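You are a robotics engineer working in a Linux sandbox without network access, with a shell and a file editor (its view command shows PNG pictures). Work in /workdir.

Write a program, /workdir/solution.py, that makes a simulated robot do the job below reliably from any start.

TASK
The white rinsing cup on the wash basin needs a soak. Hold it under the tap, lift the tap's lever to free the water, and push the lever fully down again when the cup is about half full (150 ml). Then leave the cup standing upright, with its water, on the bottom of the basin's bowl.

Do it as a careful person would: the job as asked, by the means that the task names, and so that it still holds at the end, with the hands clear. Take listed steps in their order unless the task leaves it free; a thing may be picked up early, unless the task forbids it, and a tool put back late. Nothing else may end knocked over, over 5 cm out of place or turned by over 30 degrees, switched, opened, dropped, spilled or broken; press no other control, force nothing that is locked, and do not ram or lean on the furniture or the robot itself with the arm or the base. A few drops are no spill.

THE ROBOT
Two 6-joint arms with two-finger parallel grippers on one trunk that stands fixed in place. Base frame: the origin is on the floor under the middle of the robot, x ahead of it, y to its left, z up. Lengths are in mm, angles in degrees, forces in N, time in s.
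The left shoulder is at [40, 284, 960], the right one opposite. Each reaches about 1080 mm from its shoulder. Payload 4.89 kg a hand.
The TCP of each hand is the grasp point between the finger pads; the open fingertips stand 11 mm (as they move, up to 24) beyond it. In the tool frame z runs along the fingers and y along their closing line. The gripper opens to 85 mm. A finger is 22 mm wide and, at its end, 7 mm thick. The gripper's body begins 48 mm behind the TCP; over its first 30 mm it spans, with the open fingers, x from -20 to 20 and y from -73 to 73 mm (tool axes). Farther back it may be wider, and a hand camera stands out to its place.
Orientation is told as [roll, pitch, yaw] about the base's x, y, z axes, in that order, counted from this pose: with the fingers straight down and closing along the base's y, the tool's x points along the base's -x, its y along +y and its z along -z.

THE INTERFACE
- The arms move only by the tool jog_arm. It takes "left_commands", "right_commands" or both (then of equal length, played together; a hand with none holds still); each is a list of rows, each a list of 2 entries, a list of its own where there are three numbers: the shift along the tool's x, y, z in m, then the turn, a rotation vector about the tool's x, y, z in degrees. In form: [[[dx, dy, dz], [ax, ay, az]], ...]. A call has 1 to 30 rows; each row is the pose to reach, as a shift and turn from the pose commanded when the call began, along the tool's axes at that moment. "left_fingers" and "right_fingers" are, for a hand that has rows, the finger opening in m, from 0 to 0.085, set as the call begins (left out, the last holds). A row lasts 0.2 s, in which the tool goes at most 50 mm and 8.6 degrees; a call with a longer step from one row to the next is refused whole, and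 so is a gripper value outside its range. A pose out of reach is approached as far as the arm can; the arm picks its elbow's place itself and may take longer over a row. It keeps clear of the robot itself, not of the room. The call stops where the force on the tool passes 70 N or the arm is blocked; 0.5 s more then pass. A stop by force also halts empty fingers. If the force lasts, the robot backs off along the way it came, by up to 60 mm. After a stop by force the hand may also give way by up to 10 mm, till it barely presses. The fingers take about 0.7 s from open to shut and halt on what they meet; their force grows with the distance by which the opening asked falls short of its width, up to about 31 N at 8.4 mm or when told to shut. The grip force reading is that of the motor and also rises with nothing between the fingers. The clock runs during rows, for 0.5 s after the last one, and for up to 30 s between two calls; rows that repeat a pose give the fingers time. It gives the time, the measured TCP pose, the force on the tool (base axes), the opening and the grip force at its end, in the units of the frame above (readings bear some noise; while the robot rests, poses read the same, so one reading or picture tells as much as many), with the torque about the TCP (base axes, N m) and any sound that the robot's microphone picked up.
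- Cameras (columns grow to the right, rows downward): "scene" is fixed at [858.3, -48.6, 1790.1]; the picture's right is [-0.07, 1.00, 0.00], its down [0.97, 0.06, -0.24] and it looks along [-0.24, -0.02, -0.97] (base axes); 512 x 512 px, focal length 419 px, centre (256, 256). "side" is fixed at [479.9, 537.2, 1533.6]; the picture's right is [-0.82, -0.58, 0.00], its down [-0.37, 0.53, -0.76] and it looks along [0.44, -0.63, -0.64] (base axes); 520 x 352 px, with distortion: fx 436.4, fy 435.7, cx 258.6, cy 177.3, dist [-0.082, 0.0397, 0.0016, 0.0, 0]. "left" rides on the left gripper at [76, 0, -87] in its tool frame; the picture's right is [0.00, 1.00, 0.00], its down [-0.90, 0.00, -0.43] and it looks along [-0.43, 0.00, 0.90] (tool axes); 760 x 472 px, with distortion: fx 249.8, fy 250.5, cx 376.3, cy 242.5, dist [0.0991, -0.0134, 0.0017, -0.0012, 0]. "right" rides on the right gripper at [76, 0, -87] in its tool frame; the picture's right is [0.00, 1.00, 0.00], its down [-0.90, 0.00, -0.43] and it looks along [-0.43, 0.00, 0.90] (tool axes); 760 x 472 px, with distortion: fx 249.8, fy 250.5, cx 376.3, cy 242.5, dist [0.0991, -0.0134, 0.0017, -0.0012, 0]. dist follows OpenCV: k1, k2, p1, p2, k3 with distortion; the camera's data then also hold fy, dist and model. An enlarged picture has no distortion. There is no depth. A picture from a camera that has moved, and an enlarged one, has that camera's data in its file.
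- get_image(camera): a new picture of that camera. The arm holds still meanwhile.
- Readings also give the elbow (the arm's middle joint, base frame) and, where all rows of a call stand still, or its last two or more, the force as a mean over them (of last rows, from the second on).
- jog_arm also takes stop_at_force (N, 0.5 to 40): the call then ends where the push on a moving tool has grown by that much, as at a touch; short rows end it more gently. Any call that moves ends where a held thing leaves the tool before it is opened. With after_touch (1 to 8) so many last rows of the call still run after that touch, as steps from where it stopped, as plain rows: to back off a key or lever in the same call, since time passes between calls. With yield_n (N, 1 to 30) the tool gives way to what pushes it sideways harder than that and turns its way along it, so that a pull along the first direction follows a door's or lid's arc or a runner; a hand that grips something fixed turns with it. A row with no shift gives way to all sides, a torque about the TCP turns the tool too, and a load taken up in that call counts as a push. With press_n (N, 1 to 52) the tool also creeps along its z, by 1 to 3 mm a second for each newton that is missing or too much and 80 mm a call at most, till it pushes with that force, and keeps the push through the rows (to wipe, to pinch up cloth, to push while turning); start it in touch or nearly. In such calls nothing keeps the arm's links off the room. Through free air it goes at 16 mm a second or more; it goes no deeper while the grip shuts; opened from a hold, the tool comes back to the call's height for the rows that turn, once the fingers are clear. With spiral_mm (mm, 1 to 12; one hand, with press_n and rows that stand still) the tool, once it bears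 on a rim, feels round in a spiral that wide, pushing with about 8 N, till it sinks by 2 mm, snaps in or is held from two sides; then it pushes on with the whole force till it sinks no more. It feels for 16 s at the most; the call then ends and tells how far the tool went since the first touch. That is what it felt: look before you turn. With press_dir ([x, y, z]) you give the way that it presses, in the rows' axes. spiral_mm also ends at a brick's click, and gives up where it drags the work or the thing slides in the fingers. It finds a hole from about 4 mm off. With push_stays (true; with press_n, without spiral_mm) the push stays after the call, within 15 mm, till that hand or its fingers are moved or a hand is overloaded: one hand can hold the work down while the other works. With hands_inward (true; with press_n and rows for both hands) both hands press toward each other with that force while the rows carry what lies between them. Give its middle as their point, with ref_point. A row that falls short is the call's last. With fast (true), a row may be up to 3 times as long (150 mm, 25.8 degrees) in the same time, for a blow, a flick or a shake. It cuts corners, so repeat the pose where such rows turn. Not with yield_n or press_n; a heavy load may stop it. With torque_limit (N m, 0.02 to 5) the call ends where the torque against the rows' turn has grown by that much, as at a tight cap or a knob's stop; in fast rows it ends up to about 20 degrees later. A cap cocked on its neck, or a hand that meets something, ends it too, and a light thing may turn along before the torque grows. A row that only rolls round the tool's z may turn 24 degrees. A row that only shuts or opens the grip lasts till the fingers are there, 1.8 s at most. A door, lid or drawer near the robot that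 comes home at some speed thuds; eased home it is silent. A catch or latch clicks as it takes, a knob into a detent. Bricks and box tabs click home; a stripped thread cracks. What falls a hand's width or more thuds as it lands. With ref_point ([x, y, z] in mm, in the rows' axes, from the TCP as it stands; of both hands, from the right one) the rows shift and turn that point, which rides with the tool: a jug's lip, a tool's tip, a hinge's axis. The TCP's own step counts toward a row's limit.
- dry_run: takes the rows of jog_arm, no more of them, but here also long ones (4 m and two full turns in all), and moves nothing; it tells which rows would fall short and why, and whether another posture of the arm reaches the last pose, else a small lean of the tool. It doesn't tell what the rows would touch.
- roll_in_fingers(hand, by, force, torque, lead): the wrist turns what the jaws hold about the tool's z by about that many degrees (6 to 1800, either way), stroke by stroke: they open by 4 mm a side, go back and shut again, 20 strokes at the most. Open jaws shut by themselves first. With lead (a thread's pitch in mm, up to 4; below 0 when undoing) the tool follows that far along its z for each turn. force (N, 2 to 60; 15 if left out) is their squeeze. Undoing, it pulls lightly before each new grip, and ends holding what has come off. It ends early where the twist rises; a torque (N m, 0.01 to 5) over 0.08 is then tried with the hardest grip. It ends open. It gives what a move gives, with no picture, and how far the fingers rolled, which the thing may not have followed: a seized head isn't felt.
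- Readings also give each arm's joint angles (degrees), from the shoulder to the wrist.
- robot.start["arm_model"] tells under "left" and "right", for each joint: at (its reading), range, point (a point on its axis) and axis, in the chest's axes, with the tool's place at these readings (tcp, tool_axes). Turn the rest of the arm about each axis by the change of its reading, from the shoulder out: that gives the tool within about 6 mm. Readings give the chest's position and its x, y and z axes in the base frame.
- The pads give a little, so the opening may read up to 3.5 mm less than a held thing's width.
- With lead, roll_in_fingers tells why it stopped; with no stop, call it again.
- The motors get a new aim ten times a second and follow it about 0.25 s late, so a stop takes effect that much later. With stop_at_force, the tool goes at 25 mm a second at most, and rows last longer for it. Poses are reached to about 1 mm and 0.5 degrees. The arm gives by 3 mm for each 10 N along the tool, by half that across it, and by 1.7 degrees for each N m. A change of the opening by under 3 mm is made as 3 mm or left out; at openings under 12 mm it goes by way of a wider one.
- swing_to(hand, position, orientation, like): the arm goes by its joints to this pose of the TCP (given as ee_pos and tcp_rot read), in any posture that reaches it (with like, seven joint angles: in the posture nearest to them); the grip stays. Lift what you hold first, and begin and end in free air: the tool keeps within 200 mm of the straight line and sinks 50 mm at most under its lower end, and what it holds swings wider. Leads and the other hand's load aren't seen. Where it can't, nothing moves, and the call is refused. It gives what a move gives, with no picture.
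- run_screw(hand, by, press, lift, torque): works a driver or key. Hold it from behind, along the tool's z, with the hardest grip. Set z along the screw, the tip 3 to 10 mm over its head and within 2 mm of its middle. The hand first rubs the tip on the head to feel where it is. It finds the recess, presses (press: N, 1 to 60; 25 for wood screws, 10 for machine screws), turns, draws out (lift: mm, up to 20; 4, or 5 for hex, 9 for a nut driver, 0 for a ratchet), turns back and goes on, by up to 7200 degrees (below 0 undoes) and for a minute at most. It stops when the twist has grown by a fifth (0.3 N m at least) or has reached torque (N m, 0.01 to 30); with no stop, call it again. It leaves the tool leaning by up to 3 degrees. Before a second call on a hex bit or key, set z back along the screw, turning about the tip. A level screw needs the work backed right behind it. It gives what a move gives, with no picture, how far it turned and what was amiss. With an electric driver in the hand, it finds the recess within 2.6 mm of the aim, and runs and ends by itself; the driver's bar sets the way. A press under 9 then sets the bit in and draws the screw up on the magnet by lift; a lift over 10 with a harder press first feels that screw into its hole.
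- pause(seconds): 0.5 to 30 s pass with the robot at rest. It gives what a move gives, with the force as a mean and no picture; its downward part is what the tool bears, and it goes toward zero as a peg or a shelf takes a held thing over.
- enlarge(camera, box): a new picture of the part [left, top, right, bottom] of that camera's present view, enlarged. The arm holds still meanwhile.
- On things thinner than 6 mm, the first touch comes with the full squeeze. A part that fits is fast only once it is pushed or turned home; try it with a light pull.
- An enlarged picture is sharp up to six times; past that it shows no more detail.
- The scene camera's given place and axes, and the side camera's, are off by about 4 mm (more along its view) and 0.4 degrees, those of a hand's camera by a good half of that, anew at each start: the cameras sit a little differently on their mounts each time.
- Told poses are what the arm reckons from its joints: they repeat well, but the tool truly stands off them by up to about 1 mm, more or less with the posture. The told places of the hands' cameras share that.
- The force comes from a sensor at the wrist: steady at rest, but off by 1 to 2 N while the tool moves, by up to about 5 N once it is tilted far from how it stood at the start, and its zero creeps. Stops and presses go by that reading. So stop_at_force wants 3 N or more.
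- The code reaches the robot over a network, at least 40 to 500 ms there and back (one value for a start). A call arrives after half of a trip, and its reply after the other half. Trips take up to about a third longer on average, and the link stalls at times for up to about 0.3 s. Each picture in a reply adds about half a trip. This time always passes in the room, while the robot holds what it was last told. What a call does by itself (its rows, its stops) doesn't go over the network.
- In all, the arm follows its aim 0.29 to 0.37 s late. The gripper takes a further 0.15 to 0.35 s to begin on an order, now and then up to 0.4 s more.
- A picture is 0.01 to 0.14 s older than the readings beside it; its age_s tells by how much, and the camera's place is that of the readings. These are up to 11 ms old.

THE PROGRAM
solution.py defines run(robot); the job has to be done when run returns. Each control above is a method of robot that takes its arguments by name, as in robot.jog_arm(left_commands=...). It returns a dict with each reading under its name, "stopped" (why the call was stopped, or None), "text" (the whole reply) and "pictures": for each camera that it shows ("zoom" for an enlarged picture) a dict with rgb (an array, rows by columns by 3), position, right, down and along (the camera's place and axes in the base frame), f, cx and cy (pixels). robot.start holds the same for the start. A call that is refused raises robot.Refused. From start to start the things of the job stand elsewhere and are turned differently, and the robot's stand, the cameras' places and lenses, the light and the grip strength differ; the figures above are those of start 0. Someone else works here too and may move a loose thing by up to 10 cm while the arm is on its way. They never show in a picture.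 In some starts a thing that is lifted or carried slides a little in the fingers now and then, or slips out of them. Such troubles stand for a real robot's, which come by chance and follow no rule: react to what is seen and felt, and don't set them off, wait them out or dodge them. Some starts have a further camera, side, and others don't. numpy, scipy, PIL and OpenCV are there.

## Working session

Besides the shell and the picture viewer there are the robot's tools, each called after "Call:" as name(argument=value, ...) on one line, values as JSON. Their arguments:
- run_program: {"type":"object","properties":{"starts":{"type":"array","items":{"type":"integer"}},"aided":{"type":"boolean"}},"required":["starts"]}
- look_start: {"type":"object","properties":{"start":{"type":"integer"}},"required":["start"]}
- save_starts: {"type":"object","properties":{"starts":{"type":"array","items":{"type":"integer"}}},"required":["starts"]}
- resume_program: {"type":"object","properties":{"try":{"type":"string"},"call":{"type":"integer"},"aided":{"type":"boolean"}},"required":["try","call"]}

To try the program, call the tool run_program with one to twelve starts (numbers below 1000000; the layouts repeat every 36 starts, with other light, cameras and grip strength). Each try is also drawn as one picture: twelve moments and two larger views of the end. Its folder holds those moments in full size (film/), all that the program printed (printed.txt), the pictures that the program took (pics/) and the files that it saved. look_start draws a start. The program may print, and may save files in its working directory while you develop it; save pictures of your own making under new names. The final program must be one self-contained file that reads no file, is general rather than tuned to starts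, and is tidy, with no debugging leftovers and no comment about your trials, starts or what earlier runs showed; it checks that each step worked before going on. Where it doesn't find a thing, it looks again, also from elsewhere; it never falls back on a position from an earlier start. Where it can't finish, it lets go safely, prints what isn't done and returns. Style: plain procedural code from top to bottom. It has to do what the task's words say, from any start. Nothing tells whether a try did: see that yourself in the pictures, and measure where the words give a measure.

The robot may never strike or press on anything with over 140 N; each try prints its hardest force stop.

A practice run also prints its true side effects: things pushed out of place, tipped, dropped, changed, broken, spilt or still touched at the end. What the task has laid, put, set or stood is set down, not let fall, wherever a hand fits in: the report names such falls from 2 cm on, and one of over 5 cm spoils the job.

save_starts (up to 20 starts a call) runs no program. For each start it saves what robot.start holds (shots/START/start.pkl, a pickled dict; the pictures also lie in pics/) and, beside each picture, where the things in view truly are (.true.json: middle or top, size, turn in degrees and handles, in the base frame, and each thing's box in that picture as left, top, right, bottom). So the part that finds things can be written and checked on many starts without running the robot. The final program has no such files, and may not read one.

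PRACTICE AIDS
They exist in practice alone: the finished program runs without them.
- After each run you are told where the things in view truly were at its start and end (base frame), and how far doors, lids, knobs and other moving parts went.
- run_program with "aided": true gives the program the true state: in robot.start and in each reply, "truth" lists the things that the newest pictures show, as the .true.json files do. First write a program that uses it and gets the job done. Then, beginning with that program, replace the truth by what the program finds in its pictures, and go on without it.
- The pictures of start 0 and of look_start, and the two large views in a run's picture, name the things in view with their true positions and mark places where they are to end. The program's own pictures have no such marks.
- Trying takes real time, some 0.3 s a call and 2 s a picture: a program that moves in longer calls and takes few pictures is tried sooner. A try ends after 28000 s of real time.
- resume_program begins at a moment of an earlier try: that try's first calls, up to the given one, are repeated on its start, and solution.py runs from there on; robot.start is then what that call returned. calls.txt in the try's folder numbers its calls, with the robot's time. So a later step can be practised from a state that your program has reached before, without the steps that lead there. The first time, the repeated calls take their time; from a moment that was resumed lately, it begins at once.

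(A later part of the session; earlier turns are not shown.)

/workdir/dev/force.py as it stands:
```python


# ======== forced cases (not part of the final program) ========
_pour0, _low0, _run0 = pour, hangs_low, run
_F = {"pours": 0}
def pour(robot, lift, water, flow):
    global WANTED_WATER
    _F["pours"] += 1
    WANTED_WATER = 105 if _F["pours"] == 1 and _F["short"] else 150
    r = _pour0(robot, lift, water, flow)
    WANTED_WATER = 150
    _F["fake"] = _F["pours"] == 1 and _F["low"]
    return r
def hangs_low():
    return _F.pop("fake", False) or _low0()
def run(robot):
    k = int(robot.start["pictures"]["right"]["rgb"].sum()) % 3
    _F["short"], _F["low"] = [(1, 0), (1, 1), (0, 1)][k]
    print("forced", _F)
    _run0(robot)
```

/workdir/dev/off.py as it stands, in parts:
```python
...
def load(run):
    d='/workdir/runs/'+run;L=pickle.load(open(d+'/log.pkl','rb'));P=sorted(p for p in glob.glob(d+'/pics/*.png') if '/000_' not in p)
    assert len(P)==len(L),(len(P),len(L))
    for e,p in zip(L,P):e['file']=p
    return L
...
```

```bash
cd /workdir; ls runs | tail
```

```text
037_start484
038_start124
038_start16
038_start160
038_start232
038_start268
038_start376
038_start484
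038_start52
038_start88
```

```bash
cd /workdir/dev; cp main.py main_v6.py; cat main.py wrap.py force.py > ../solution.py; python3 -m py_compile ../solution.py && echo ok
```

```text
ok
```

Call:
run_program(starts=[268,484,232,376], aided=true)

```text
start 268: the program ran to its end; ended at 376 s after 179 calls; force stops 0; side effects: none; picture: runs/039_start268/film.png
truly, at the start (base frame, mm): rinsing cup middle [678.0, -706.0, 868.0], turned -82.0 degrees; wash basin top [501.0, -638.0, 677.0], turned -135.0 degrees; hair oil spray spray button middle [63.0, -555.0, 759.0], slid to -0.0 (shut 0.0, open 5.0)
truly, at the end (base frame, mm): rinsing cup middle [500.0, -637.0, 724.0], turned -125.0 degrees; wash basin top [501.0, -638.0, 677.0], turned -135.0 degrees; basin tap lever middle [638.0, -755.0, 914.0], turned to -0.0 degrees (shut 0.0, open 26.0); basin tap heat collar middle [633.0, -764.0, 889.0], turned to 5.0 degrees (shut -45.0, open 45.0); face wash bottle middle [510.0, -883.0, 920.0], turned -103.0 degrees; face wash bottle pump middle [504.0, -881.0, 1048.0], slid to -0.0 (shut 0.0, open 14.0)
truly, parts that move: hair oil spray spray button slides from 0 (shut) to 5 (open) mm: -0 at the start, -0 to -0 on the way, -0 at the end; basin tap lever turns from 0 (shut) to 26 (open) degrees: -0 at the start, -0 to 6.1 on the way, -0 at the end; basin tap heat collar turns from -45 (shut) to 45 (open) degrees: -0 at the start, -0 to 5 on the way, 5 at the end; face wash bottle pump slides from 0 (shut) to 14 (open) mm: -0 at the start, -0 to -0 on the way, -0 at the end
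forced {'pours': 0, 'short': 1, 'low': 1}
Done: the tap is shut and the cup stands in the bowl with about 157 ml.

start 484: the program ran to its end; ended at 179 s after 88 calls; force stops 0; side effects: tooth cup tipped; tooth cup was dropped, not set down; rinsing cup was let fall 6 cm into its place; picture: runs/039_start484/film.png
truly, at the start (base frame, mm): rinsing cup middle [678.0, -706.0, 868.0], turned -82.0 degrees; wash basin top [501.0, -638.0, 677.0], turned -135.0 degrees; hair oil spray spray button middle [63.0, -555.0, 759.0], slid to -0.0 (shut 0.0, open 5.0)
truly, at the end (base frame, mm): rinsing cup middle [475.0, -633.0, 719.0], turned 82.0 degrees; wash basin top [501.0, -638.0, 677.0], turned -135.0 degrees; basin tap lever middle [638.0, -756.0, 915.0], turned to 6.9 degrees (shut 0.0, open 26.0); basin tap heat collar middle [633.0, -764.0, 889.0], turned to 5.2 degrees (shut -45.0, open 45.0); face wash bottle pump middle [504.0, -881.0, 1048.0], slid to -0.0 (shut 0.0, open 14.0); face wash bottle middle [510.0, -883.0, 920.0], turned -103.0 degrees
truly, parts that move: hair oil spray spray button slides from 0 (shut) to 5 (open) mm: -0 at the start, -0 to -0 on the way, -0 at the end; basin tap lever turns from 0 (shut) to 26 (open) degrees: -0 at the start, -0 to 6.9 on the way, 6.9 at the end; basin tap heat collar turns from -45 (shut) to 45 (open) degrees: -0 at the start, -0 to 5.2 on the way, 5.2 at the end; face wash bottle pump slides from 0 (shut) to 14 (open) mm: -0 at the start, -0 to -0 on the way, -0 at the end; basin stop valve turns from 0 (shut) to 90 (open) degrees: 90 at the start, 90 to 90 on the way, 90 at the end
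forced {'pours': 0, 'short': 1, 'low': 1}
Not done: the right hand was held up: stopped in row 11 (right hand): the arm was blocked; the commanded pose is now the measured one.

start 232: the program ran to its end; ended at 172 s after 102 calls; force stops 0; side effects: none; picture: runs/039_start232/film.png
truly, at the start (base frame, mm): rinsing cup middle [678.0, -706.0, 868.0], turned -82.0 degrees; wash basin top [501.0, -638.0, 677.0], turned -135.0 degrees; hair oil spray spray button middle [63.0, -555.0, 759.0], slid to -0.0 (shut 0.0, open 5.0)
truly, at the end (base frame, mm): rinsing cup middle [500.0, -638.0, 724.0], turned -126.0 degrees; wash basin top [501.0, -638.0, 677.0], turned -135.0 degrees; basin tap lever middle [638.0, -755.0, 914.0], turned to -0.0 degrees (shut 0.0, open 26.0); basin tap heat collar middle [633.0, -764.0, 889.0], turned to 2.3 degrees (shut -45.0, open 45.0); face wash bottle middle [510.0, -883.0, 920.0], turned -103.0 degrees; face wash bottle pump middle [504.0, -881.0, 1048.0], slid to -0.0 (shut 0.0, open 14.0)
truly, parts that move: hair oil spray spray button slides from 0 (shut) to 5 (open) mm: -0 at the start, -0 to -0 on the way, -0 at the end; basin tap lever turns from 0 (shut) to 26 (open) degrees: -0 at the start, -0 to 3.4 on the way, -0 at the end; basin tap heat collar turns from -45 (shut) to 45 (open) degrees: -0 at the start, -0 to 2.3 on the way, 2.3 at the end; face wash bottle pump slides from 0 (shut) to 14 (open) mm: -0 at the start, -0 to -0 on the way, -0 at the end
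forced {'pours': 0, 'short': 0, 'low': 1}
Done: the tap is shut and the cup stands in the bowl with about 153 ml.

start 376: the program ran to its end; ended at 230 s after 103 calls; force stops 0; side effects: none; picture: runs/039_start376/film.png
truly, at the start (base frame, mm): rinsing cup middle [678.0, -706.0, 868.0], turned -82.0 degrees; wash basin top [501.0, -638.0, 677.0], turned -135.0 degrees
truly, at the end (base frame, mm): rinsing cup middle [499.0, -637.0, 724.0], turned -125.0 degrees; wash basin top [501.0, -638.0, 677.0], turned -135.0 degrees; basin tap lever middle [638.0, -755.0, 914.0], turned to -0.0 degrees (shut 0.0, open 26.0); basin tap heat collar middle [633.0, -764.0, 889.0], turned to 6.3 degrees (shut -45.0, open 45.0); face wash bottle middle [510.0, -883.0, 920.0], turned -103.0 degrees; face wash bottle pump middle [504.0, -881.0, 1048.0], slid to -0.0 (shut 0.0, open 14.0)
truly, parts that move: basin tap lever turns from 0 (shut) to 26 (open) degrees: -0 at the start, -0 to 4.6 on the way, -0 at the end; basin tap heat collar turns from -45 (shut) to 45 (open) degrees: -0 at the start, -0 to 6.3 on the way, 6.3 at the end; face wash bottle pump slides from 0 (shut) to 14 (open) mm: -0 at the start, -0 to -0 on the way, -0 at the end; basin stop valve turns from 0 (shut) to 90 (open) degrees: 90 at the start, 90 to 90 on the way, 90 at the end
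forced {'pours': 0, 'short': 1, 'low': 1}
Done: the tap is shut and the cup stands in the bowl with about 147 ml.
```

```bash
cd /workdir; cp dev/main.py solution.py; ls runs/039_start484; tail -n 110 runs/039_start484/debug.txt | cut -c1-260
```

```text
calls.txt
debug.txt
film
film.png
log.pkl
pics
printed.txt
solution.py
    fit_cup n1 rim [161.24 118.35 932.39] tilt 1.0 q 0.60 err [-0.38 -0.17  0.84] true tilt 1 0.11s
    fit_cup n1 rim [161.42 118.56 932.44] tilt 1.1 q 0.59 err [-0.25 -0.07  0.88] true tilt 1 0.04s
#17 t32.5 jog R [47.5, 139.6, 924.9] F[-0.1, -0.7, -0.6] w7.6 cup ([38.9, 99.7, 880.0], 1) lever -0.0 collar -0.0 
#18 t35.1 jog R [35.9, 51.3, 855.7] F[0.0, -0.4, -0.6] w7.6 cup ([19.1, 13.4, 811.0], 1) lever -0.0 collar -0.0 
== hold_under_tap
    fit_cup n1 rim [ 21.64  13.46 857.3 ] tilt 0.4 q 0.54 err [ 1.23 -1.09 -1.26] true tilt 1 0.10s
    fit_cup n1 rim [ 20.74  14.31 859.46] tilt 0.1 q 0.54 err [ 0.61 -0.35  0.89] true tilt 1 0.04s
#20 t37.4 jog R [82.4, 55.3, 852.0] F[-0.7, 0.2, -0.7] w7.2 cup ([67.2, 17.7, 804.0], 3) lever -0.0 collar -0.0 
    fit_cup n1 rim [ 67.65  16.47 850.4 ] tilt 2.4 q 0.56 err [ 0.61 -0.59 -1.12] true tilt 3 0.13s
    fit_cup n1 rim [ 67.32  17.78 853.24] tilt 1.9 q 0.47 err [0.15 0.22 1.7 ] true tilt 3 0.06s
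#22 t39.0 jog R [81.0, 57.2, 856.1] F[-1.1, -0.7, -1.4] w7.2 cup ([65.1, 18.4, 809.0], 1) lever -0.0 collar -0.0 
    fit_cup n1 rim [ 66.68  18.28 855.72] tilt 0.3 q 0.54 err [ 0.59 -0.9  -0.84] true tilt 1 0.09s
    fit_cup n1 rim [ 66.74  18.36 855.85] tilt 0.2 q 0.53 err [ 0.6  -0.86 -0.72] true tilt 1 0.05s
== fill_cup
    fit_cup n1 rim [ 66.84  18.38 856.  ] tilt 0.3 q 0.56 err [ 0.54 -0.82 -0.56] true tilt 1 0.10s
    fit_cup n1 rim [ 66.93  18.31 855.91] tilt 0.2 q 0.56 err [ 0.6  -0.95 -0.66] true tilt 1 0.04s
    water_in 0 0.03s
== pour
#25 t44.5 jog R [95.0, 87.3, 861.7] F[-0.5, 0.4, -0.2] w7.2 cup ([57.3, 99.7, 813.0], 4) lever -0.0 collar -0.0 
#26 t46.6 jog R [97.3, 80.4, 876.2] F[0.3, 2.5, -1.9] w7.2 cup ([60.1, 92.6, 827.0], 4) lever 6.1 collar 1.0 
#27 t47.7 jog R [95.2, 86.8, 862.3] F[0.6, -0.3, 0.3] w7.2 cup ([58.0, 99.0, 814.0], 4) lever 6.2 collar 1.1 
#28 t52.2 jog R [80.9, 57.1, 855.6] F[0.2, -0.3, -0.8] w7.2 cup ([65.1, 18.4, 809.0], 1) lever 6.2 collar 1.1 
    fit_cup n1 rim [ 66.43  18.11 855.16] tilt 0.5 q 0.56 err [ 0.71 -1.36 -1.4 ] true tilt 1 0.14s
    fit_cup n1 rim [ 66.45  18.18 855.21] tilt 0.5 q 0.56 err [ 0.71 -1.32 -1.35] true tilt 1 0.06s
    water_in 0 0.04s
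#30 t53.9 pau L [-783.5, 553.2, 955.9] F[-0.1, 0.7, -0.5] w85.2 R [80.9, 57.2, 856.0] F[0.2, -0.1, -1.2] w7.2 cup ([65.1, 18.4, 809.0], 1) lever 6.2 collar 1.1 
    fit_cup n1 rim [ 66.4   18.54 855.83] tilt 0.5 q 0.56 err [ 0.61 -0.94 -0.74] true tilt 1 0.14s
    fit_cup n1 rim [ 66.46  18.49 855.75] tilt 0.4 q 0.56 err [ 0.65 -0.99 -0.81] true tilt 1 0.06s
    water_in 50 0.04s
#32 t55.6 pau L [-783.5, 553.2, 955.9] F[-0.1, 0.8, -0.5] w85.2 R [80.9, 57.2, 856.0] F[0.3, -0.1, -1.1] w7.2 cup ([65.1, 18.4, 809.0], 1) lever 6.2 collar 1.1 
== shut_tap
#33 t58.7 jog R [66.1, 114.6, 854.5] F[-0.6, -0.6, -2.1] w7.2 cup ([50.2, 77.1, 807.0], 2) lever 6.2 collar 1.1 
#34 t63.3 jog R [98.0, 72.3, 953.9] F[-0.4, 0.2, -1.5] w7.2 cup ([65.8, 82.7, 901.0], 9) lever 6.2 collar 1.1 
#35 t64.8 jog R [137.9, 62.3, 944.7] F[-0.6, 0.3, -0.9] w7.2 cup ([105.4, 72.8, 893.0], 9) lever 6.2 collar 1.1 
#36 t67.9 jog R [134.9, 70.9, 927.7] F[0.1, 1.1, 0.7] w7.2 cup ([102.5, 81.3, 875.0], 10) lever -0.0 collar 1.6 STOP stopped in row 12 (right hand): the force on the tool changed by as much as was asked; the commanded pose now lies on the row's line, as far al
#37 t69.0 pau L [-783.5, 553.2, 955.9] F[-0.1, 0.7, -0.7] w85.2 R [134.8, 70.7, 928.0] F[0.6, 2.2, 1.0] w7.2 cup ([101.8, 82.0, 876.0], 9) lever -0.0 collar 1.6 
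#38 t70.5 jog R [98.6, 70.8, 953.1] F[1.0, 0.2, -1.4] w6.4 cup ([67.9, 80.6, 895.0], 13) lever -0.0 collar 1.6 
#39 t75.0 jog R [65.2, 113.9, 853.2] F[-0.3, -0.6, -1.4] w6.4 cup ([49.5, 79.2, 794.0], 9) lever -0.0 collar 1.6 
#40 t76.7 jog R [80.7, 56.0, 854.9] F[-0.7, 0.4, -2.1] w6.4 cup ([65.1, 19.8, 796.0], 8) lever -0.0 collar 1.6 
    fit_cup n1 rim [ 65.22  14.81 841.95] tilt 6.9 q 0.55 err [ 0.66 -0.41 -1.26] true tilt 8 0.14s
    fit_cup n1 rim [ 66.22  17.46 855.1 ] tilt 0.3 q 0.21 err [ 0.06 -3.1  11.54] true tilt 8 0.06s
#42 t78.4 jog R [82.0, 60.1, 863.3] F[-0.5, -0.1, -2.2] w6.4 cup ([63.6, 18.4, 809.0], 1) lever -0.0 collar 1.6 
    fit_cup n1 rim [ 65.35  16.71 855.3 ] tilt 0.8 q 0.55 err [ 0.76 -2.   -1.26] true tilt 1 0.10s
    fit_cup n1 rim [ 65.62  17.08 855.56] tilt 0.6 q 0.54 err [ 0.79 -1.79 -1.  ] true tilt 1 0.04s
    water_in 108 0.03s
== stand_cup
#44 t80.8 jog R [35.4, 58.3, 865.9] F[-0.9, -0.3, -2.2] w6.4 cup ([17.0, 15.6, 812.0], 1) lever -0.0 collar 1.6 
    fit_cup n1 rim [ 18.88  14.59 858.24] tilt 0.9 q 0.53 err [ 0.79 -1.54 -1.32] true tilt 1 0.15s
    fit_cup n1 rim [ 18.9   14.76 858.29] tilt 0.8 q 0.52 err [ 0.74 -1.47 -1.27] true tilt 1 0.07s
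    fit_fixture drain_outline [-0.12  0.72  0.01 -0.12] q 0.26 0.03s
#46 t83.9 jog R [21.2, 41.2, 804.7] F[-0.5, 0.2, -2.5] w6.4 cup ([-3.5, 0.7, 751.0], 1) lever -0.0 collar 1.6 
    fit_cup n1 rim [ -1.37   0.06 797.35] tilt 0.7 q 0.59 err [ 0.   -1.12 -1.21] true tilt 1 0.12s
    fit_cup n1 rim [ -1.41   0.07 797.4 ] tilt 0.7 q 0.59 err [-0.   -1.07 -1.16] true tilt 1 0.06s
#48 t85.5 jog R [21.4, 41.8, 797.4] F[-0.7, -0.8, -1.3] w6.4 cup ([-2.8, 1.4, 744.0], 1) lever -0.0 collar 1.6 
    fit_cup n1 rim [ -0.75   0.93 790.95] tilt 0.4 q 0.57 err [ 0.73 -1.84 -1.62] true tilt 1 0.13s
    fit_cup n1 rim [ -0.93   0.67 790.89] tilt 0.4 q 0.57 err [ 0.68 -1.96 -1.67] true tilt 1 0.06s
#50 t87.1 jog R [21.6, 41.1, 788.7] F[-0.8, -0.6, -1.5] w6.4 cup ([-3.5, 0.7, 735.0], 1) lever -0.0 collar 1.6 
#51 t89.1 jog R [21.0, 41.3, 777.6] F[-0.7, 0.8, -2.0] w6.4 cup ([-3.5, 0.7, 725.0], 1) lever -0.0 collar 1.6 STOP stopped in row 7 (right hand): the force on the tool changed by as much as was asked; the commanded pose now lies on the row's line, as far along
#52 t90.2 pau L [-783.5, 553.2, 955.9] F[0.0, 0.6, -0.5] w85.2 R [21.1, 41.3, 777.6] F[-0.5, 0.6, -1.9] w6.4 cup ([-3.5, 0.7, 725.0], 1) lever -0.0 collar 1.6 
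#53 t91.3 jog R [21.3, 41.7, 777.3] F[0.1, 0.3, 1.8] w6.4 cup ([-3.5, 0.7, 725.0], 1) lever -0.0 collar 1.6 
#54 t93.5 jog R [21.3, 41.4, 776.1] F[-0.6, 0.0, -0.8] w36.0 cup ([-2.1, 0.7, 724.0], 3) lever -0.0 collar 1.6 
#55 t95.2 jog R [21.0, 41.3, 826.5] F[-2.0, -0.4, -1.2] w36.0 cup ([-2.1, 0.7, 724.0], 3) lever -0.0 collar 1.6 
    fit_cup n1 rim [ 124.05 -205.99  916.23] tilt 1.3 q 0.05 0.13s
    fit_cup n1 rim [  1.22   0.96 770.99] tilt 2.6 q 0.62 err [ 0.2  -1.12 -0.52] true tilt 3 0.10s
== shut_tap
#57 t98.0 jog R [65.7, 114.6, 853.3] F[-1.6, -0.3, 0.0] w36.0 cup ([-2.1, 0.7, 724.0], 3) lever -0.0 collar 1.6 
#58 t100.1 jog R [65.5, 114.3, 853.2] F[-0.9, -0.7, 0.1] w8.0 cup ([-2.1, 0.7, 724.0], 3) lever -0.0 collar 1.6 
#59 t104.6 jog R [97.7, 72.3, 953.1] F[0.7, -0.4, 0.2] w8.0 cup ([-2.1, 0.7, 724.0], 3) lever -0.0 collar 1.6 
#60 t106.1 jog R [137.6, 62.2, 943.1] F[0.2, 0.0, 0.8] w8.0 cup ([-2.1, 0.7, 724.0], 3) lever -0.0 collar 1.6 
#61 t108.9 jog R [134.9, 68.9, 928.7] F[0.7, 0.3, 0.3] w8.0 cup ([-2.1, 0.7, 724.0], 3) lever -0.0 collar 2.2 STOP stopped in row 11 (right hand): the force on the tool changed by as much as was asked; the commanded pose now lies on the row's line, as far alon
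#62 t110.1 pau L [-783.5, 553.2, 955.9] F[-0.4, 0.5, -0.7] w85.2 R [135.1, 68.9, 928.9] F[0.9, 0.1, 0.2] w8.0 cup ([-2.1, 0.7, 724.0], 3) lever -0.0 collar 2.2 
#63 t111.6 jog R [98.5, 72.2, 952.5] F[-0.1, 0.5, 0.1] w8.0 cup ([-2.1, 0.7, 724.0], 3) lever -0.0 collar 2.2 
#64 t116.1 jog R [66.4, 114.7, 852.2] F[-0.5, -0.7, -0.4] w8.0 cup ([-2.1, 0.7, 724.0], 3) lever -0.0 collar 2.2 
#65 t136.7 pau L [-783.5, 553.2, 955.9] F[-0.2, 0.6, -0.5] w85.2 R [66.6, 114.7, 852.8] F[-0.7, -0.3, -0.7] w8.0 cup ([-2.1, 0.7, 724.0], 3) lever -0.0 collar 2.2 
== take_cup
#66 t138.2 jog R [24.3, 37.9, 806.9] F[-0.6, 0.0, 0.7] w36.0 cup ([-2.1, 0.7, 724.0], 3) lever -0.0 collar 2.2 
    fit_cup n1 rim [115.27 -90.29 916.09] tilt 0.2 q 0.02 0.08s
    fit_cup n1 rim [  1.19   1.62 771.69] tilt 2.6 q 0.56 err [ 0.11 -0.61  0.18] true tilt 3 0.06s
#68 t141.3 jog R [23.1, 38.9, 765.0] F[-0.9, 0.4, -0.5] w36.0 cup ([-2.1, 0.7, 724.0], 3) lever -0.0 collar 2.2 
    fit_cup n1 rim [ 105. -225.  916.] tilt 0.0 q -0.00 0.15s
    fit_cup n1 rim [  1.9    0.99 770.48] tilt 2.9 q 0.53 err [ 0.62 -0.99 -1.02] true tilt 3 0.12s
#70 t144.1 jog R [22.8, 38.6, 765.7] F[-1.6, 0.5, 0.3] w8.0 cup ([-2.1, 2.1, 724.0], 4) lever -0.0 collar 2.2 
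== lift_cup
#71 t146.0 jog R [21.9, 36.8, 796.2] F[-0.3, -0.7, -2.5] w8.0 cup ([0.0, 0.0, 753.0], 1) lever -0.0 collar 2.2 
#72 t147.7 jog R [35.7, 52.6, 852.4] F[-1.1, -0.9, -1.4] w8.0 cup ([18.4, 14.1, 810.0], 1) lever -0.0 collar 2.2 
== hold_under_tap
    fit_cup n1 rim [ 21.67  15.03 855.76] tilt 2.0 q 0.55 err [ 0.71 -1.16 -1.78] true tilt 1 0.14s
    fit_cup n1 rim [ 21.18  14.86 856.01] tilt 1.5 q 0.52 err [ 0.58 -1.16 -1.54] true tilt 1 0.06s
#74 t150.2 jog R [81.3, 55.9, 851.4] F[-1.5, 0.2, -2.4] w7.6 cup ([65.1, 18.4, 808.0], 0) lever -0.0 collar 2.2 
    fit_cup n1 rim [ 67.9   18.41 854.61] tilt 0.7 q 0.57 err [ 1.18 -1.27 -0.95] true tilt 0 0.08s
    fit_cup n1 rim [ 67.88  18.38 854.59] tilt 0.7 q 0.56 err [ 1.2  -1.31 -0.97] true tilt 0 0.03s
== fill_cup
    fit_cup n1 rim [ 67.74  18.47 854.82] tilt 0.8 q 0.57 err [ 0.98 -1.22 -0.74] true tilt 0 0.08s
    fit_cup n1 rim [ 67.76  18.42 854.78] tilt 0.8 q 0.57 err [ 1.   -1.26 -0.78] true tilt 0 0.03s
    water_in 109 0.02s
== pour
#77 t155.3 jog R [95.1, 85.4, 860.4] F[-0.4, 0.1, 0.7] w0.0 cup ([-14.1, -29.7, 719.0], 72) lever -0.0 collar 2.2 STOP stopped in row 17 (right hand): the held thing left the tool; the commanded pose is now the measured one
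#78 t156.4 pau L [-783.5, 553.2, 955.9] F[-0.1, 0.7, -0.3] w85.2 R [95.0, 85.4, 860.5] F[-0.2, 0.2, 0.9] w0.0 cup ([-21.9, -14.8, 719.0], 71) lever -0.0 collar 2.2 
#79 t158.5 jog R [94.7, 85.6, 860.8] F[0.3, -0.3, 0.6] w36.0 cup ([-21.9, -14.8, 719.0], 71) lever -0.0 collar 2.2 
== find_cup
#80 t164.7 jog R [32.8, -47.9, 969.4] F[2.3, 0.6, 1.3] w36.0 cup ([-21.9, -14.8, 719.0], 71) lever 6.9 collar 5.2 
#82 t167.9 jog R [40.7, 139.4, 970.5] F[0.6, -0.6, 1.3] w36.0 cup ([-21.9, -14.8, 719.0], 71) lever 6.9 collar 5.2 
    fit_cup n2 rim [141.03 172.48 916.63] tilt 2.8 q 0.11 0.16s
    fit_cup n2 rim [-16.62  12.61 772.26] tilt 17.9 q 0.22 err [15.38 16.02  8.01] true tilt 71 0.13s
#84 t171.6 jog R [20.5, -48.0, 973.5] F[1.7, 1.1, 1.5] w36.0 cup ([-21.9, -14.8, 719.0], 71) lever 6.9 collar 5.2 
#86 t174.9 jog R [16.4, 142.0, 985.2] F[0.0, -0.5, 1.0] w36.0 cup ([-21.9, -14.8, 719.0], 71) lever 6.9 collar 5.2 
    fit_cup n2 rim [150.17 -88.83 915.02] tilt 6.2 q 0.17 0.15s
    fit_cup n2 rim [-22.84  31.8  783.64] tilt 8.0 q 0.14 0.12s
#88 t179.1 jog R [6.7, -50.9, 980.9] F[1.0, 0.3, 0.5] w36.0 cup ([-21.9, -14.8, 719.0], 71) lever 6.9 collar 5.2 STOP stopped in row 11 (right hand): the arm was blocked; the commanded pose is now the measured one
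== let_go
```

View /workdir/runs/039_start484/film.png

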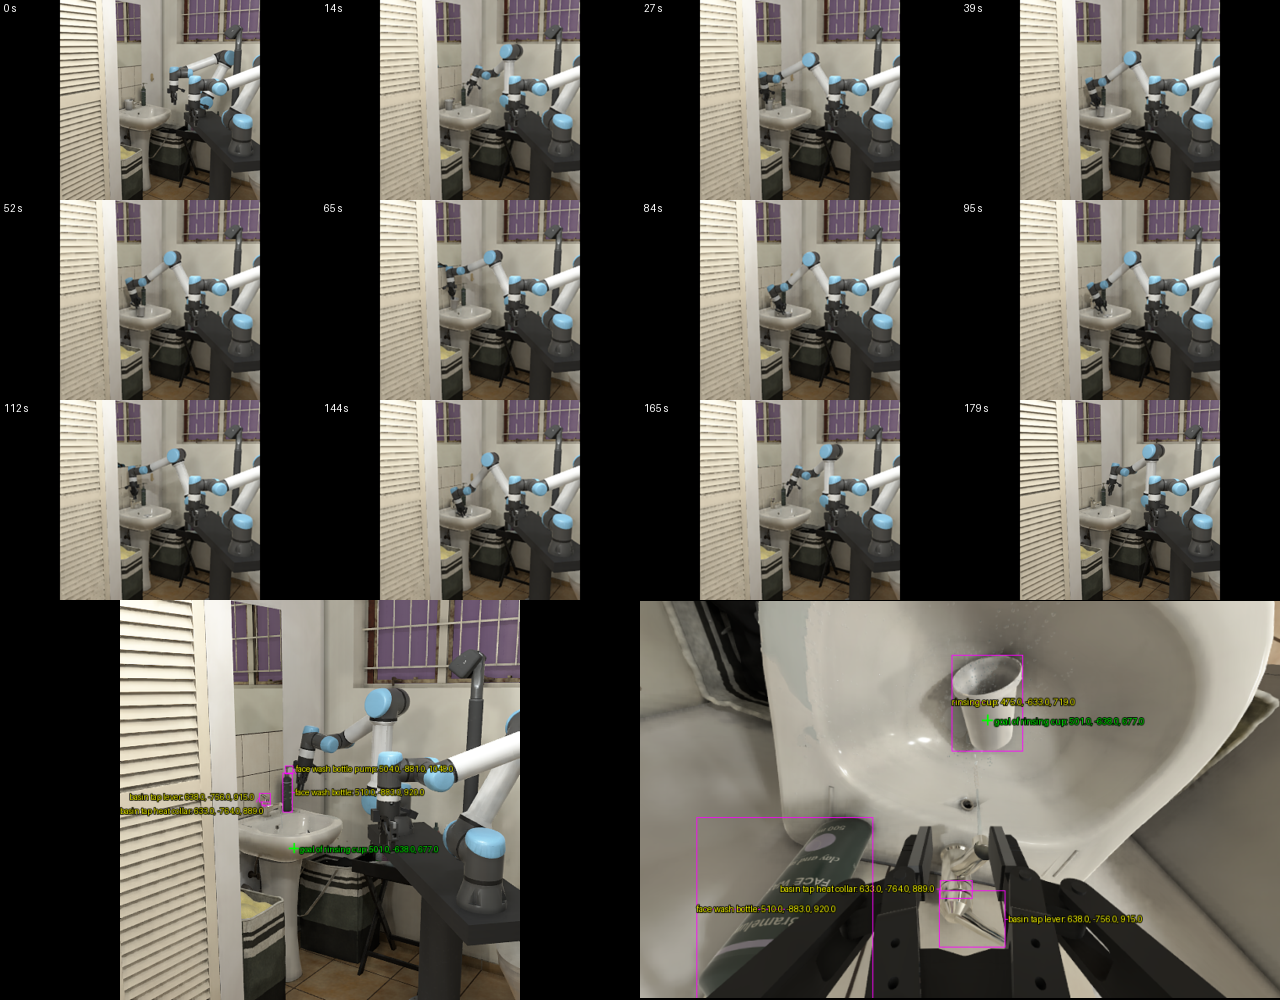

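```bash
cd /workdir; cat dev/model.py; tail -5 runs/039_start484/calls.txt | cut -c1-400; cat dev/x2.py; ls runs/039_start484/film
```

```text
from geo import *
from scipy.spatial.transform import Rotation as Rot
from lib0 import grasp_pose,unit
AM=start(0)['arm_model'];CH=np.array([0,0,960.])
J=[0,1,3,4,5,6]
def fk(h,q,am=AM):
    m=am[h];R=np.eye(3);t=np.zeros(3);pts=[];axs=[]
    for j,a in zip(J,q):
        p=np.array(m['point'][j])+CH;ax=unit(m['axis'][j]);pts.append(R@p+t);axs.append(R@ax)
        Q=Rot.from_rotvec(ax*np.radians(a-m['at'][j])).as_matrix();t=R@(p-Q@p)+t;R=R@Q
    return R@(np.array(m['tcp'])+CH)+t,R@np.array(m['tool_axes']).T,np.array(pts),np.array(axs)
def ik(h,p,R,q=None,am=AM):
    q=np.array([10,40,70,130,90,0.]) if q is None else np.array(q,float);lim=np.array(am[h]['range'])[J]
    for i in range(60):
        a,A,pts,axs=fk(h,q,am);e=np.r_[p-a,200*Rot.from_matrix(R@A.T).as_rotvec()]
        if np.linalg.norm(e)<.05:break
        Jm=np.r_[np.cross(axs,a-pts).T,200*axs.T];d=np.degrees(np.linalg.solve(Jm.T@Jm+30*np.eye(6),Jm.T@e))
        q=np.clip(q+d*min(1,20/abs(d).max()),lim[:,0],lim[:,1])
    return q,np.linalg.norm(e)
def chain(a,b,r,r2=None):
    a,b=np.array(a,float),np.array(b,float);r2=r if r2 is None else r2;n=int(np.linalg.norm(b-a)/(min(r,r2)*.7))+2;t=np.linspace(0,1,n)[:,None]
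    return np.c_[a+(b-a)*t,r+(r2-r)*t]
def gripper(w):
    s=[];th=np.arcsin((w/2-5.7)/57.5);zj=-77.5+57.5*np.cos(th);a=np.radians(40)-th;dy,dz=31.5*np.cos(a)+3.76*np.sin(a),31.5*np.sin(a)-3.76*np.cos(a)
    for g in(-1,1):
        for x in(-7.5,0,7.5): s.append(chain([x,g*(w/2+3.7),zj+6],[x,g*(w/2+3.7),zj+41],3.8))
        for x in(-13,0,13): s.append(chain([x,g*(w/2+7.5),zj],[x,g*13.2,-77.5],6.5))
        for x in(-7,7):
            s.append(chain([x,g*(w/2+7.5),zj+3],[x,g*(w/2+25.5),zj-6.5],7));s.append(chain([x,g*(w/2+25.5),zj-6.5],[x,g*(30.6+dy),-83.5+dz],7));s.append(chain([x,g*30.6,-83.5],[x,g*(30.6+dy),-83.5+dz],7))
    s+= [chain([0,-22,-72],[0,22,-72],20),chain([0,0,-112],[0,0,-150],39),chain([30,0,-120],[80,0,-100],8),[[82,0,-99,27]]]
    return np.vstack(s)
def place(s,p,R): return np.c_[s[:,:3]@R.T+p,s[:,3]]
def arm(h,q,am=AM):
    p,R,P,A=fk(h,q,am);z=R[:,2];lat=unit(P[4]-P[3]);w2=unit(P[5]-P[4])
    return np.vstack([chain(p-150*z,p-262*z,39),chain(P[4]-20*w2,P[4]+60*w2,40),chain(P[3]-20*lat,P[4],42),chain(P[2],P[3],45,40),chain(P[2],P[2]+130*lat,58),chain(P[1],P[2]+130*lat,55)])
def gap(a,b): return (np.linalg.norm(a[:,None,:3]-b[None,:,:3],axis=2)-a[:,None,3]-b[None,:,3]).min()
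TAP=np.vstack([chain([183.5,4,830],[183.5,4,903],22.5),chain([165,4,856],[125,4,880],14,12),chain([125,4,880],[94,4,890],12),chain([92.3,3.5,878],[92.3,3.5,885],8.5)])
LEVER=np.vstack([chain([179,15,919],[172.5,33,928],7,5.5),chain([172.5,33,928],[163.5,59,935.2],5.5)])
BOTTLE=chain([181,-167,850],[181,-167,1030],42,35)
def cupshape(c):
    s=[]
    for a in np.radians(np.arange(0,360,10)):
        e=np.array([np.cos(a),np.sin(a),0]);s.append(chain(c+41*e-[0,0,3],c+41*e-[0,0,7],3));s.append(chain(c+36*e-[0,0,12],c+30*e-[0,0,93],3))
    return np.vstack(s)
def Rz(a): return Rot.from_euler('z',a,degrees=True).as_matrix()
ROD=unit([-10,29,8.]);HINGE=unit([.94,.33,0]);PIV=np.array([183,4,905.])
def lever_pose(spin,skew,back=10,reach=13):
    g=np.array([162.5,62,936])-back*ROD
    up=unit(np.cross(HINGE,ROD));z=np.cos(np.radians(spin))*HINGE-np.sin(np.radians(spin))*up;n=np.cross(ROD,z)
    z=np.cos(np.radians(skew))*z+np.sin(np.radians(skew))*ROD
    return g-reach*z,np.c_[np.cross(n,z),n,z]
if __name__=='__main__':
    print(ik('left',np.array([990.1,153.8,924.4]),grasp_pose([0,0,0],90,35,5)[1]))
    GR=gripper(11);GO=gripper(30);GL=gripper(9);c=np.array([72,10,858.])
    print('cup-tap',gap(cupshape(c),TAP))
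    for spin in(30,40,50):
      for skew in(0,15,30):
        p,R=lever_pose(spin,skew);g=place(GO,p,R)
        out=[f'spin {spin} skew {skew} x{R[:,0].round(1)} tap {gap(g,TAP):.0f} bottle {gap(g,BOTTLE):.0f} wall {237-(g[:,0]+g[:,3]).max():.0f}']
        for O in([805,3,0],[805,-147,0],[755,-197,0]):
            O=np.array(O,float);q,e=ik('right',p+O,R,[0,40,70,130,90,-80]);A=arm('right',q);A[:,:3]-=O;out.append(f'el {q[2]:.0f} j5 {q[4]:.0f} j6 {q[5]:.0f} e{e:.0f} ymin {(A[:,1]-A[:,3]).min():.0f}')
            if O[1]==-147: AR=np.vstack([g,A]);OO=O
        for phi in(75,60,45,30):
            pl,Rl=grasp_pose(c,phi,33,16);q,e=ik('left',pl+OO,Rl);A=arm('left',q);A[:,:3]-=OO;gl=place(GL,pl,Rl)
            out.append(f'{phi}:{gap(np.vstack([gl,A]),AR):.0f}')
        print(' | '.join(out))
    for tau in(25,33,40):
      for phi in(90,75,60,45,30):
        pl,Rl=grasp_pose(c,phi,tau,16);gl=place(GL,pl,Rl);out=[]
        for O in([805,3,0],[805,-147,0],[755,-197,0]):
            O=np.array(O,float);q,e=ik('left',pl+O,Rl);A=arm('left',q);A[:,:3]-=O;out.append(f'el {q[2]:.0f} e{e:.0f} ymax {(A[:,1]+A[:,3]).max():.0f}')
        print(tau,phi,f'tap {gap(gl,TAP):.0f} lever {gap(gl,LEVER):.0f} stream {gap(gl,chain([92,3.5,872],[92,3.5,770],2)):.0f}',out)
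84 171.6 s jog_arm
85 171.7 s get_image
86 174.9 s jog_arm
87 175.0 s get_image
88 179.1 s jog_arm


def run(robot):
    np.set_printoptions(precision=1, suppress=True, linewidth=200)
    STATE.update({"reply": robot.start, "origin": np.zeros(3), "turn": np.eye(3),
                  "hold": None, "at lever": False, "tap open": False, **TWO_HANDED})
    STATE["aim"] = {hand: told_pose(hand) for hand in HANDS}
    locate_basin(robot)
    for c in (1, 2, 0):
        views = survey(robot, c)
        print(c, search_cup(views), fit_fixture(views, whole_basin_outline, (12, 12, 15, 4.5), (12, 6, 3, 2, 1)))
00_0s.png
01_14s.png
02_27s.png
03_39s.png
04_52s.png
05_65s.png
06_84s.png
07_95s.png
08_112s.png
09_144s.png
10_165s.png
11_179s.png
```

```bash
cd /workdir; python3 - <<'E'
import pickle, numpy as np
L=pickle.load(open('runs/039_start484/log.pkl','rb'))
for e in L[:3]+L[-5:]:
    r=e['r']; print(e['n'], e['step'], r['right_joint angles'], r['right_elbow'], r['right_ee_pos'], r['right_tcp_rot'])
E
cat dev/drop.py; cat dev/off.py
```

```text
2 locate_basin [-58.1, 1.9, 0.0, 124.6, 140.1, 71.8, -49.3] [73.1, -428.0, 1385.1] [494.3, -698.3, 966.7] [-0.2, -22.6, -6.3]
4 locate_basin [-22.7, 14.1, 0.0, 109.7, 139.2, 106.3, 47.4] [157.9, -452.8, 1372.0] [629.5, -566.4, 967.8] [0.2, -23.5, -72.3]
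6 find_cup [-58.5, 0.6, 0.0, 125.2, 139.4, 71.9, -48.5] [68.0, -420.0, 1385.0] [488.2, -695.0, 970.5] [0.1, -22.5, -7.6]
76 fill_cup [-33.2, 30.2, 0.0, 97.6, 118.9, 102.6, 34.3] [243.0, -530.9, 1327.0] [596.4, -655.6, 851.8] [-16.0, -0.8, -66.6]
81 find_cup [-58.4, 0.8, 0.0, 125.2, 139.9, 72.0, -48.2] [69.1, -421.2, 1385.0] [489.0, -695.5, 969.8] [0.0, -22.6, -7.8]
83 find_cup [-22.9, 13.6, 0.0, 109.7, 138.4, 106.5, 48.3] [154.9, -453.0, 1373.1] [626.1, -567.6, 970.9] [0.2, -23.4, -73.4]
85 find_cup [-55.6, -0.3, 0.0, 123.4, 134.9, 78.3, -38.6] [64.9, -414.0, 1385.1] [480.2, -686.9, 973.9] [0.3, -16.7, -15.7]
87 find_cup [-20.8, 11.4, 0.0, 108.7, 131.2, 108.9, 59.4] [141.1, -443.0, 1376.9] [610.6, -548.7, 985.6] [-0.1, -23.1, -82.0]

# ======== forced drop (development only) ========
_N = {'n': {}, 'done': False}
_PLAN = [('lift_cup', 2), ('lift_cup', 2), ('lift_cup', 4), ('lift_cup', 4), ('pour', 2), ('stand_cup', 2), ('stand_cup', 2), ('stand_cup', 3)]
_check = check_hold
def check_hold():
    robot, step = _LAST['robot'], _LAST.get('step'); _N['n'][step] = _N['n'].get(step, 0) + 1
    plan = _PLAN[_N['key'] % 8] if STATE['holder'] == 'left' else [('pour', 2), ('pour', 5), ('shut_tap', 1), ('stand_cup', 2)][_N['key'] % 4]
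    if not _N['done'] and (step, _N['n'][step]) == plan:
        _N['done'] = True; _say('DROP', plan); print('drop', plan)
        set_fingers(robot, STATE['holder'], 22); rest(robot, 2); STATE['reply'][STATE['holder'] + '_width'] = 0
    _check()
_locate = locate_basin
def locate_basin(robot):
    _LAST['robot'] = robot; _N['key'] = int(robot.start['pictures']['left']['rgb'][::7, ::7].astype(int).sum())
    return _locate(robot)
"""offline helpers for runs made with main.py+wrap.py"""
import pickle,glob,time,numpy as np,cv2,sys
from PIL import Image
from geo import montage
import main as M
from main import *
np.set_printoptions(precision=2,suppress=True,linewidth=170)
def load(run):
    d='/workdir/runs/'+run;L=pickle.load(open(d+'/log.pkl','rb'));P=sorted(p for p in glob.glob(d+'/pics/*.png') if '/000_' not in p)
    assert len(P)==len(L),(len(P),len(L))
    for e,p in zip(L,P):e['file']=p
    return L
def vw(e):
    return make_view(dict(e['pic'],rgb=np.array(Image.open(e['file']).convert('RGB'))),e['frame'],e['off'])
def th(e,name): return next((t for t in e['truth'] or [] if t['name']==name),None)
def tcup(e):
    c=th(e,'rinsing cup');return (np.array(c['centre'])-e['frame'][0])@e['frame'][1],c['tilt']
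def tool(e,h=None):
    h=h or STATE.get('holder','left')
    STATE.update(reply=e['r'],origin=e['frame'][0],turn=e['frame'][1]);return tool_pose(h)
def held(e):
    p,R=tool(e);return p+R@e['hold'][0],R@e['hold'][1]
def draw(view,outlines,box=None,s=2,edges=False,gamma=.7):
    im=(255*(view['rgb']/255.)**gamma).astype(np.uint8)
    if edges: im=np.dstack([np.clip(255-255*np.linalg.norm(edge_field(view['rgb']),axis=2),0,255).astype(np.uint8)]*3)
    if box is None: box=(0,0,im.shape[1],im.shape[0])
    x0,y0,x1,y1=[int(b) for b in box];x0=max(x0,0);y0=max(y0,0)
    im=cv2.resize(np.ascontiguousarray(im[y0:y1,x0:x1]),None,fx=s,fy=s,interpolation=cv2.INTER_CUBIC if s>1 else cv2.INTER_AREA)
    for k,o in enumerate(outlines):
        u,v=project(view,o[0].reshape(1,-1,3))
        for a,b in zip(u[0],v[0]):
            if abs(a)<3000 and abs(b)<3000: cv2.circle(im,(int(((a-x0+.5)*s-.5)*16),int(((b-y0+.5)*s-.5)*16)),20,[(255,0,0),(0,200,255),(0,255,0),(255,0,255)][k%4],-1,cv2.LINE_AA,4)
    return im
STATE.update(TWO_HANDED)
```

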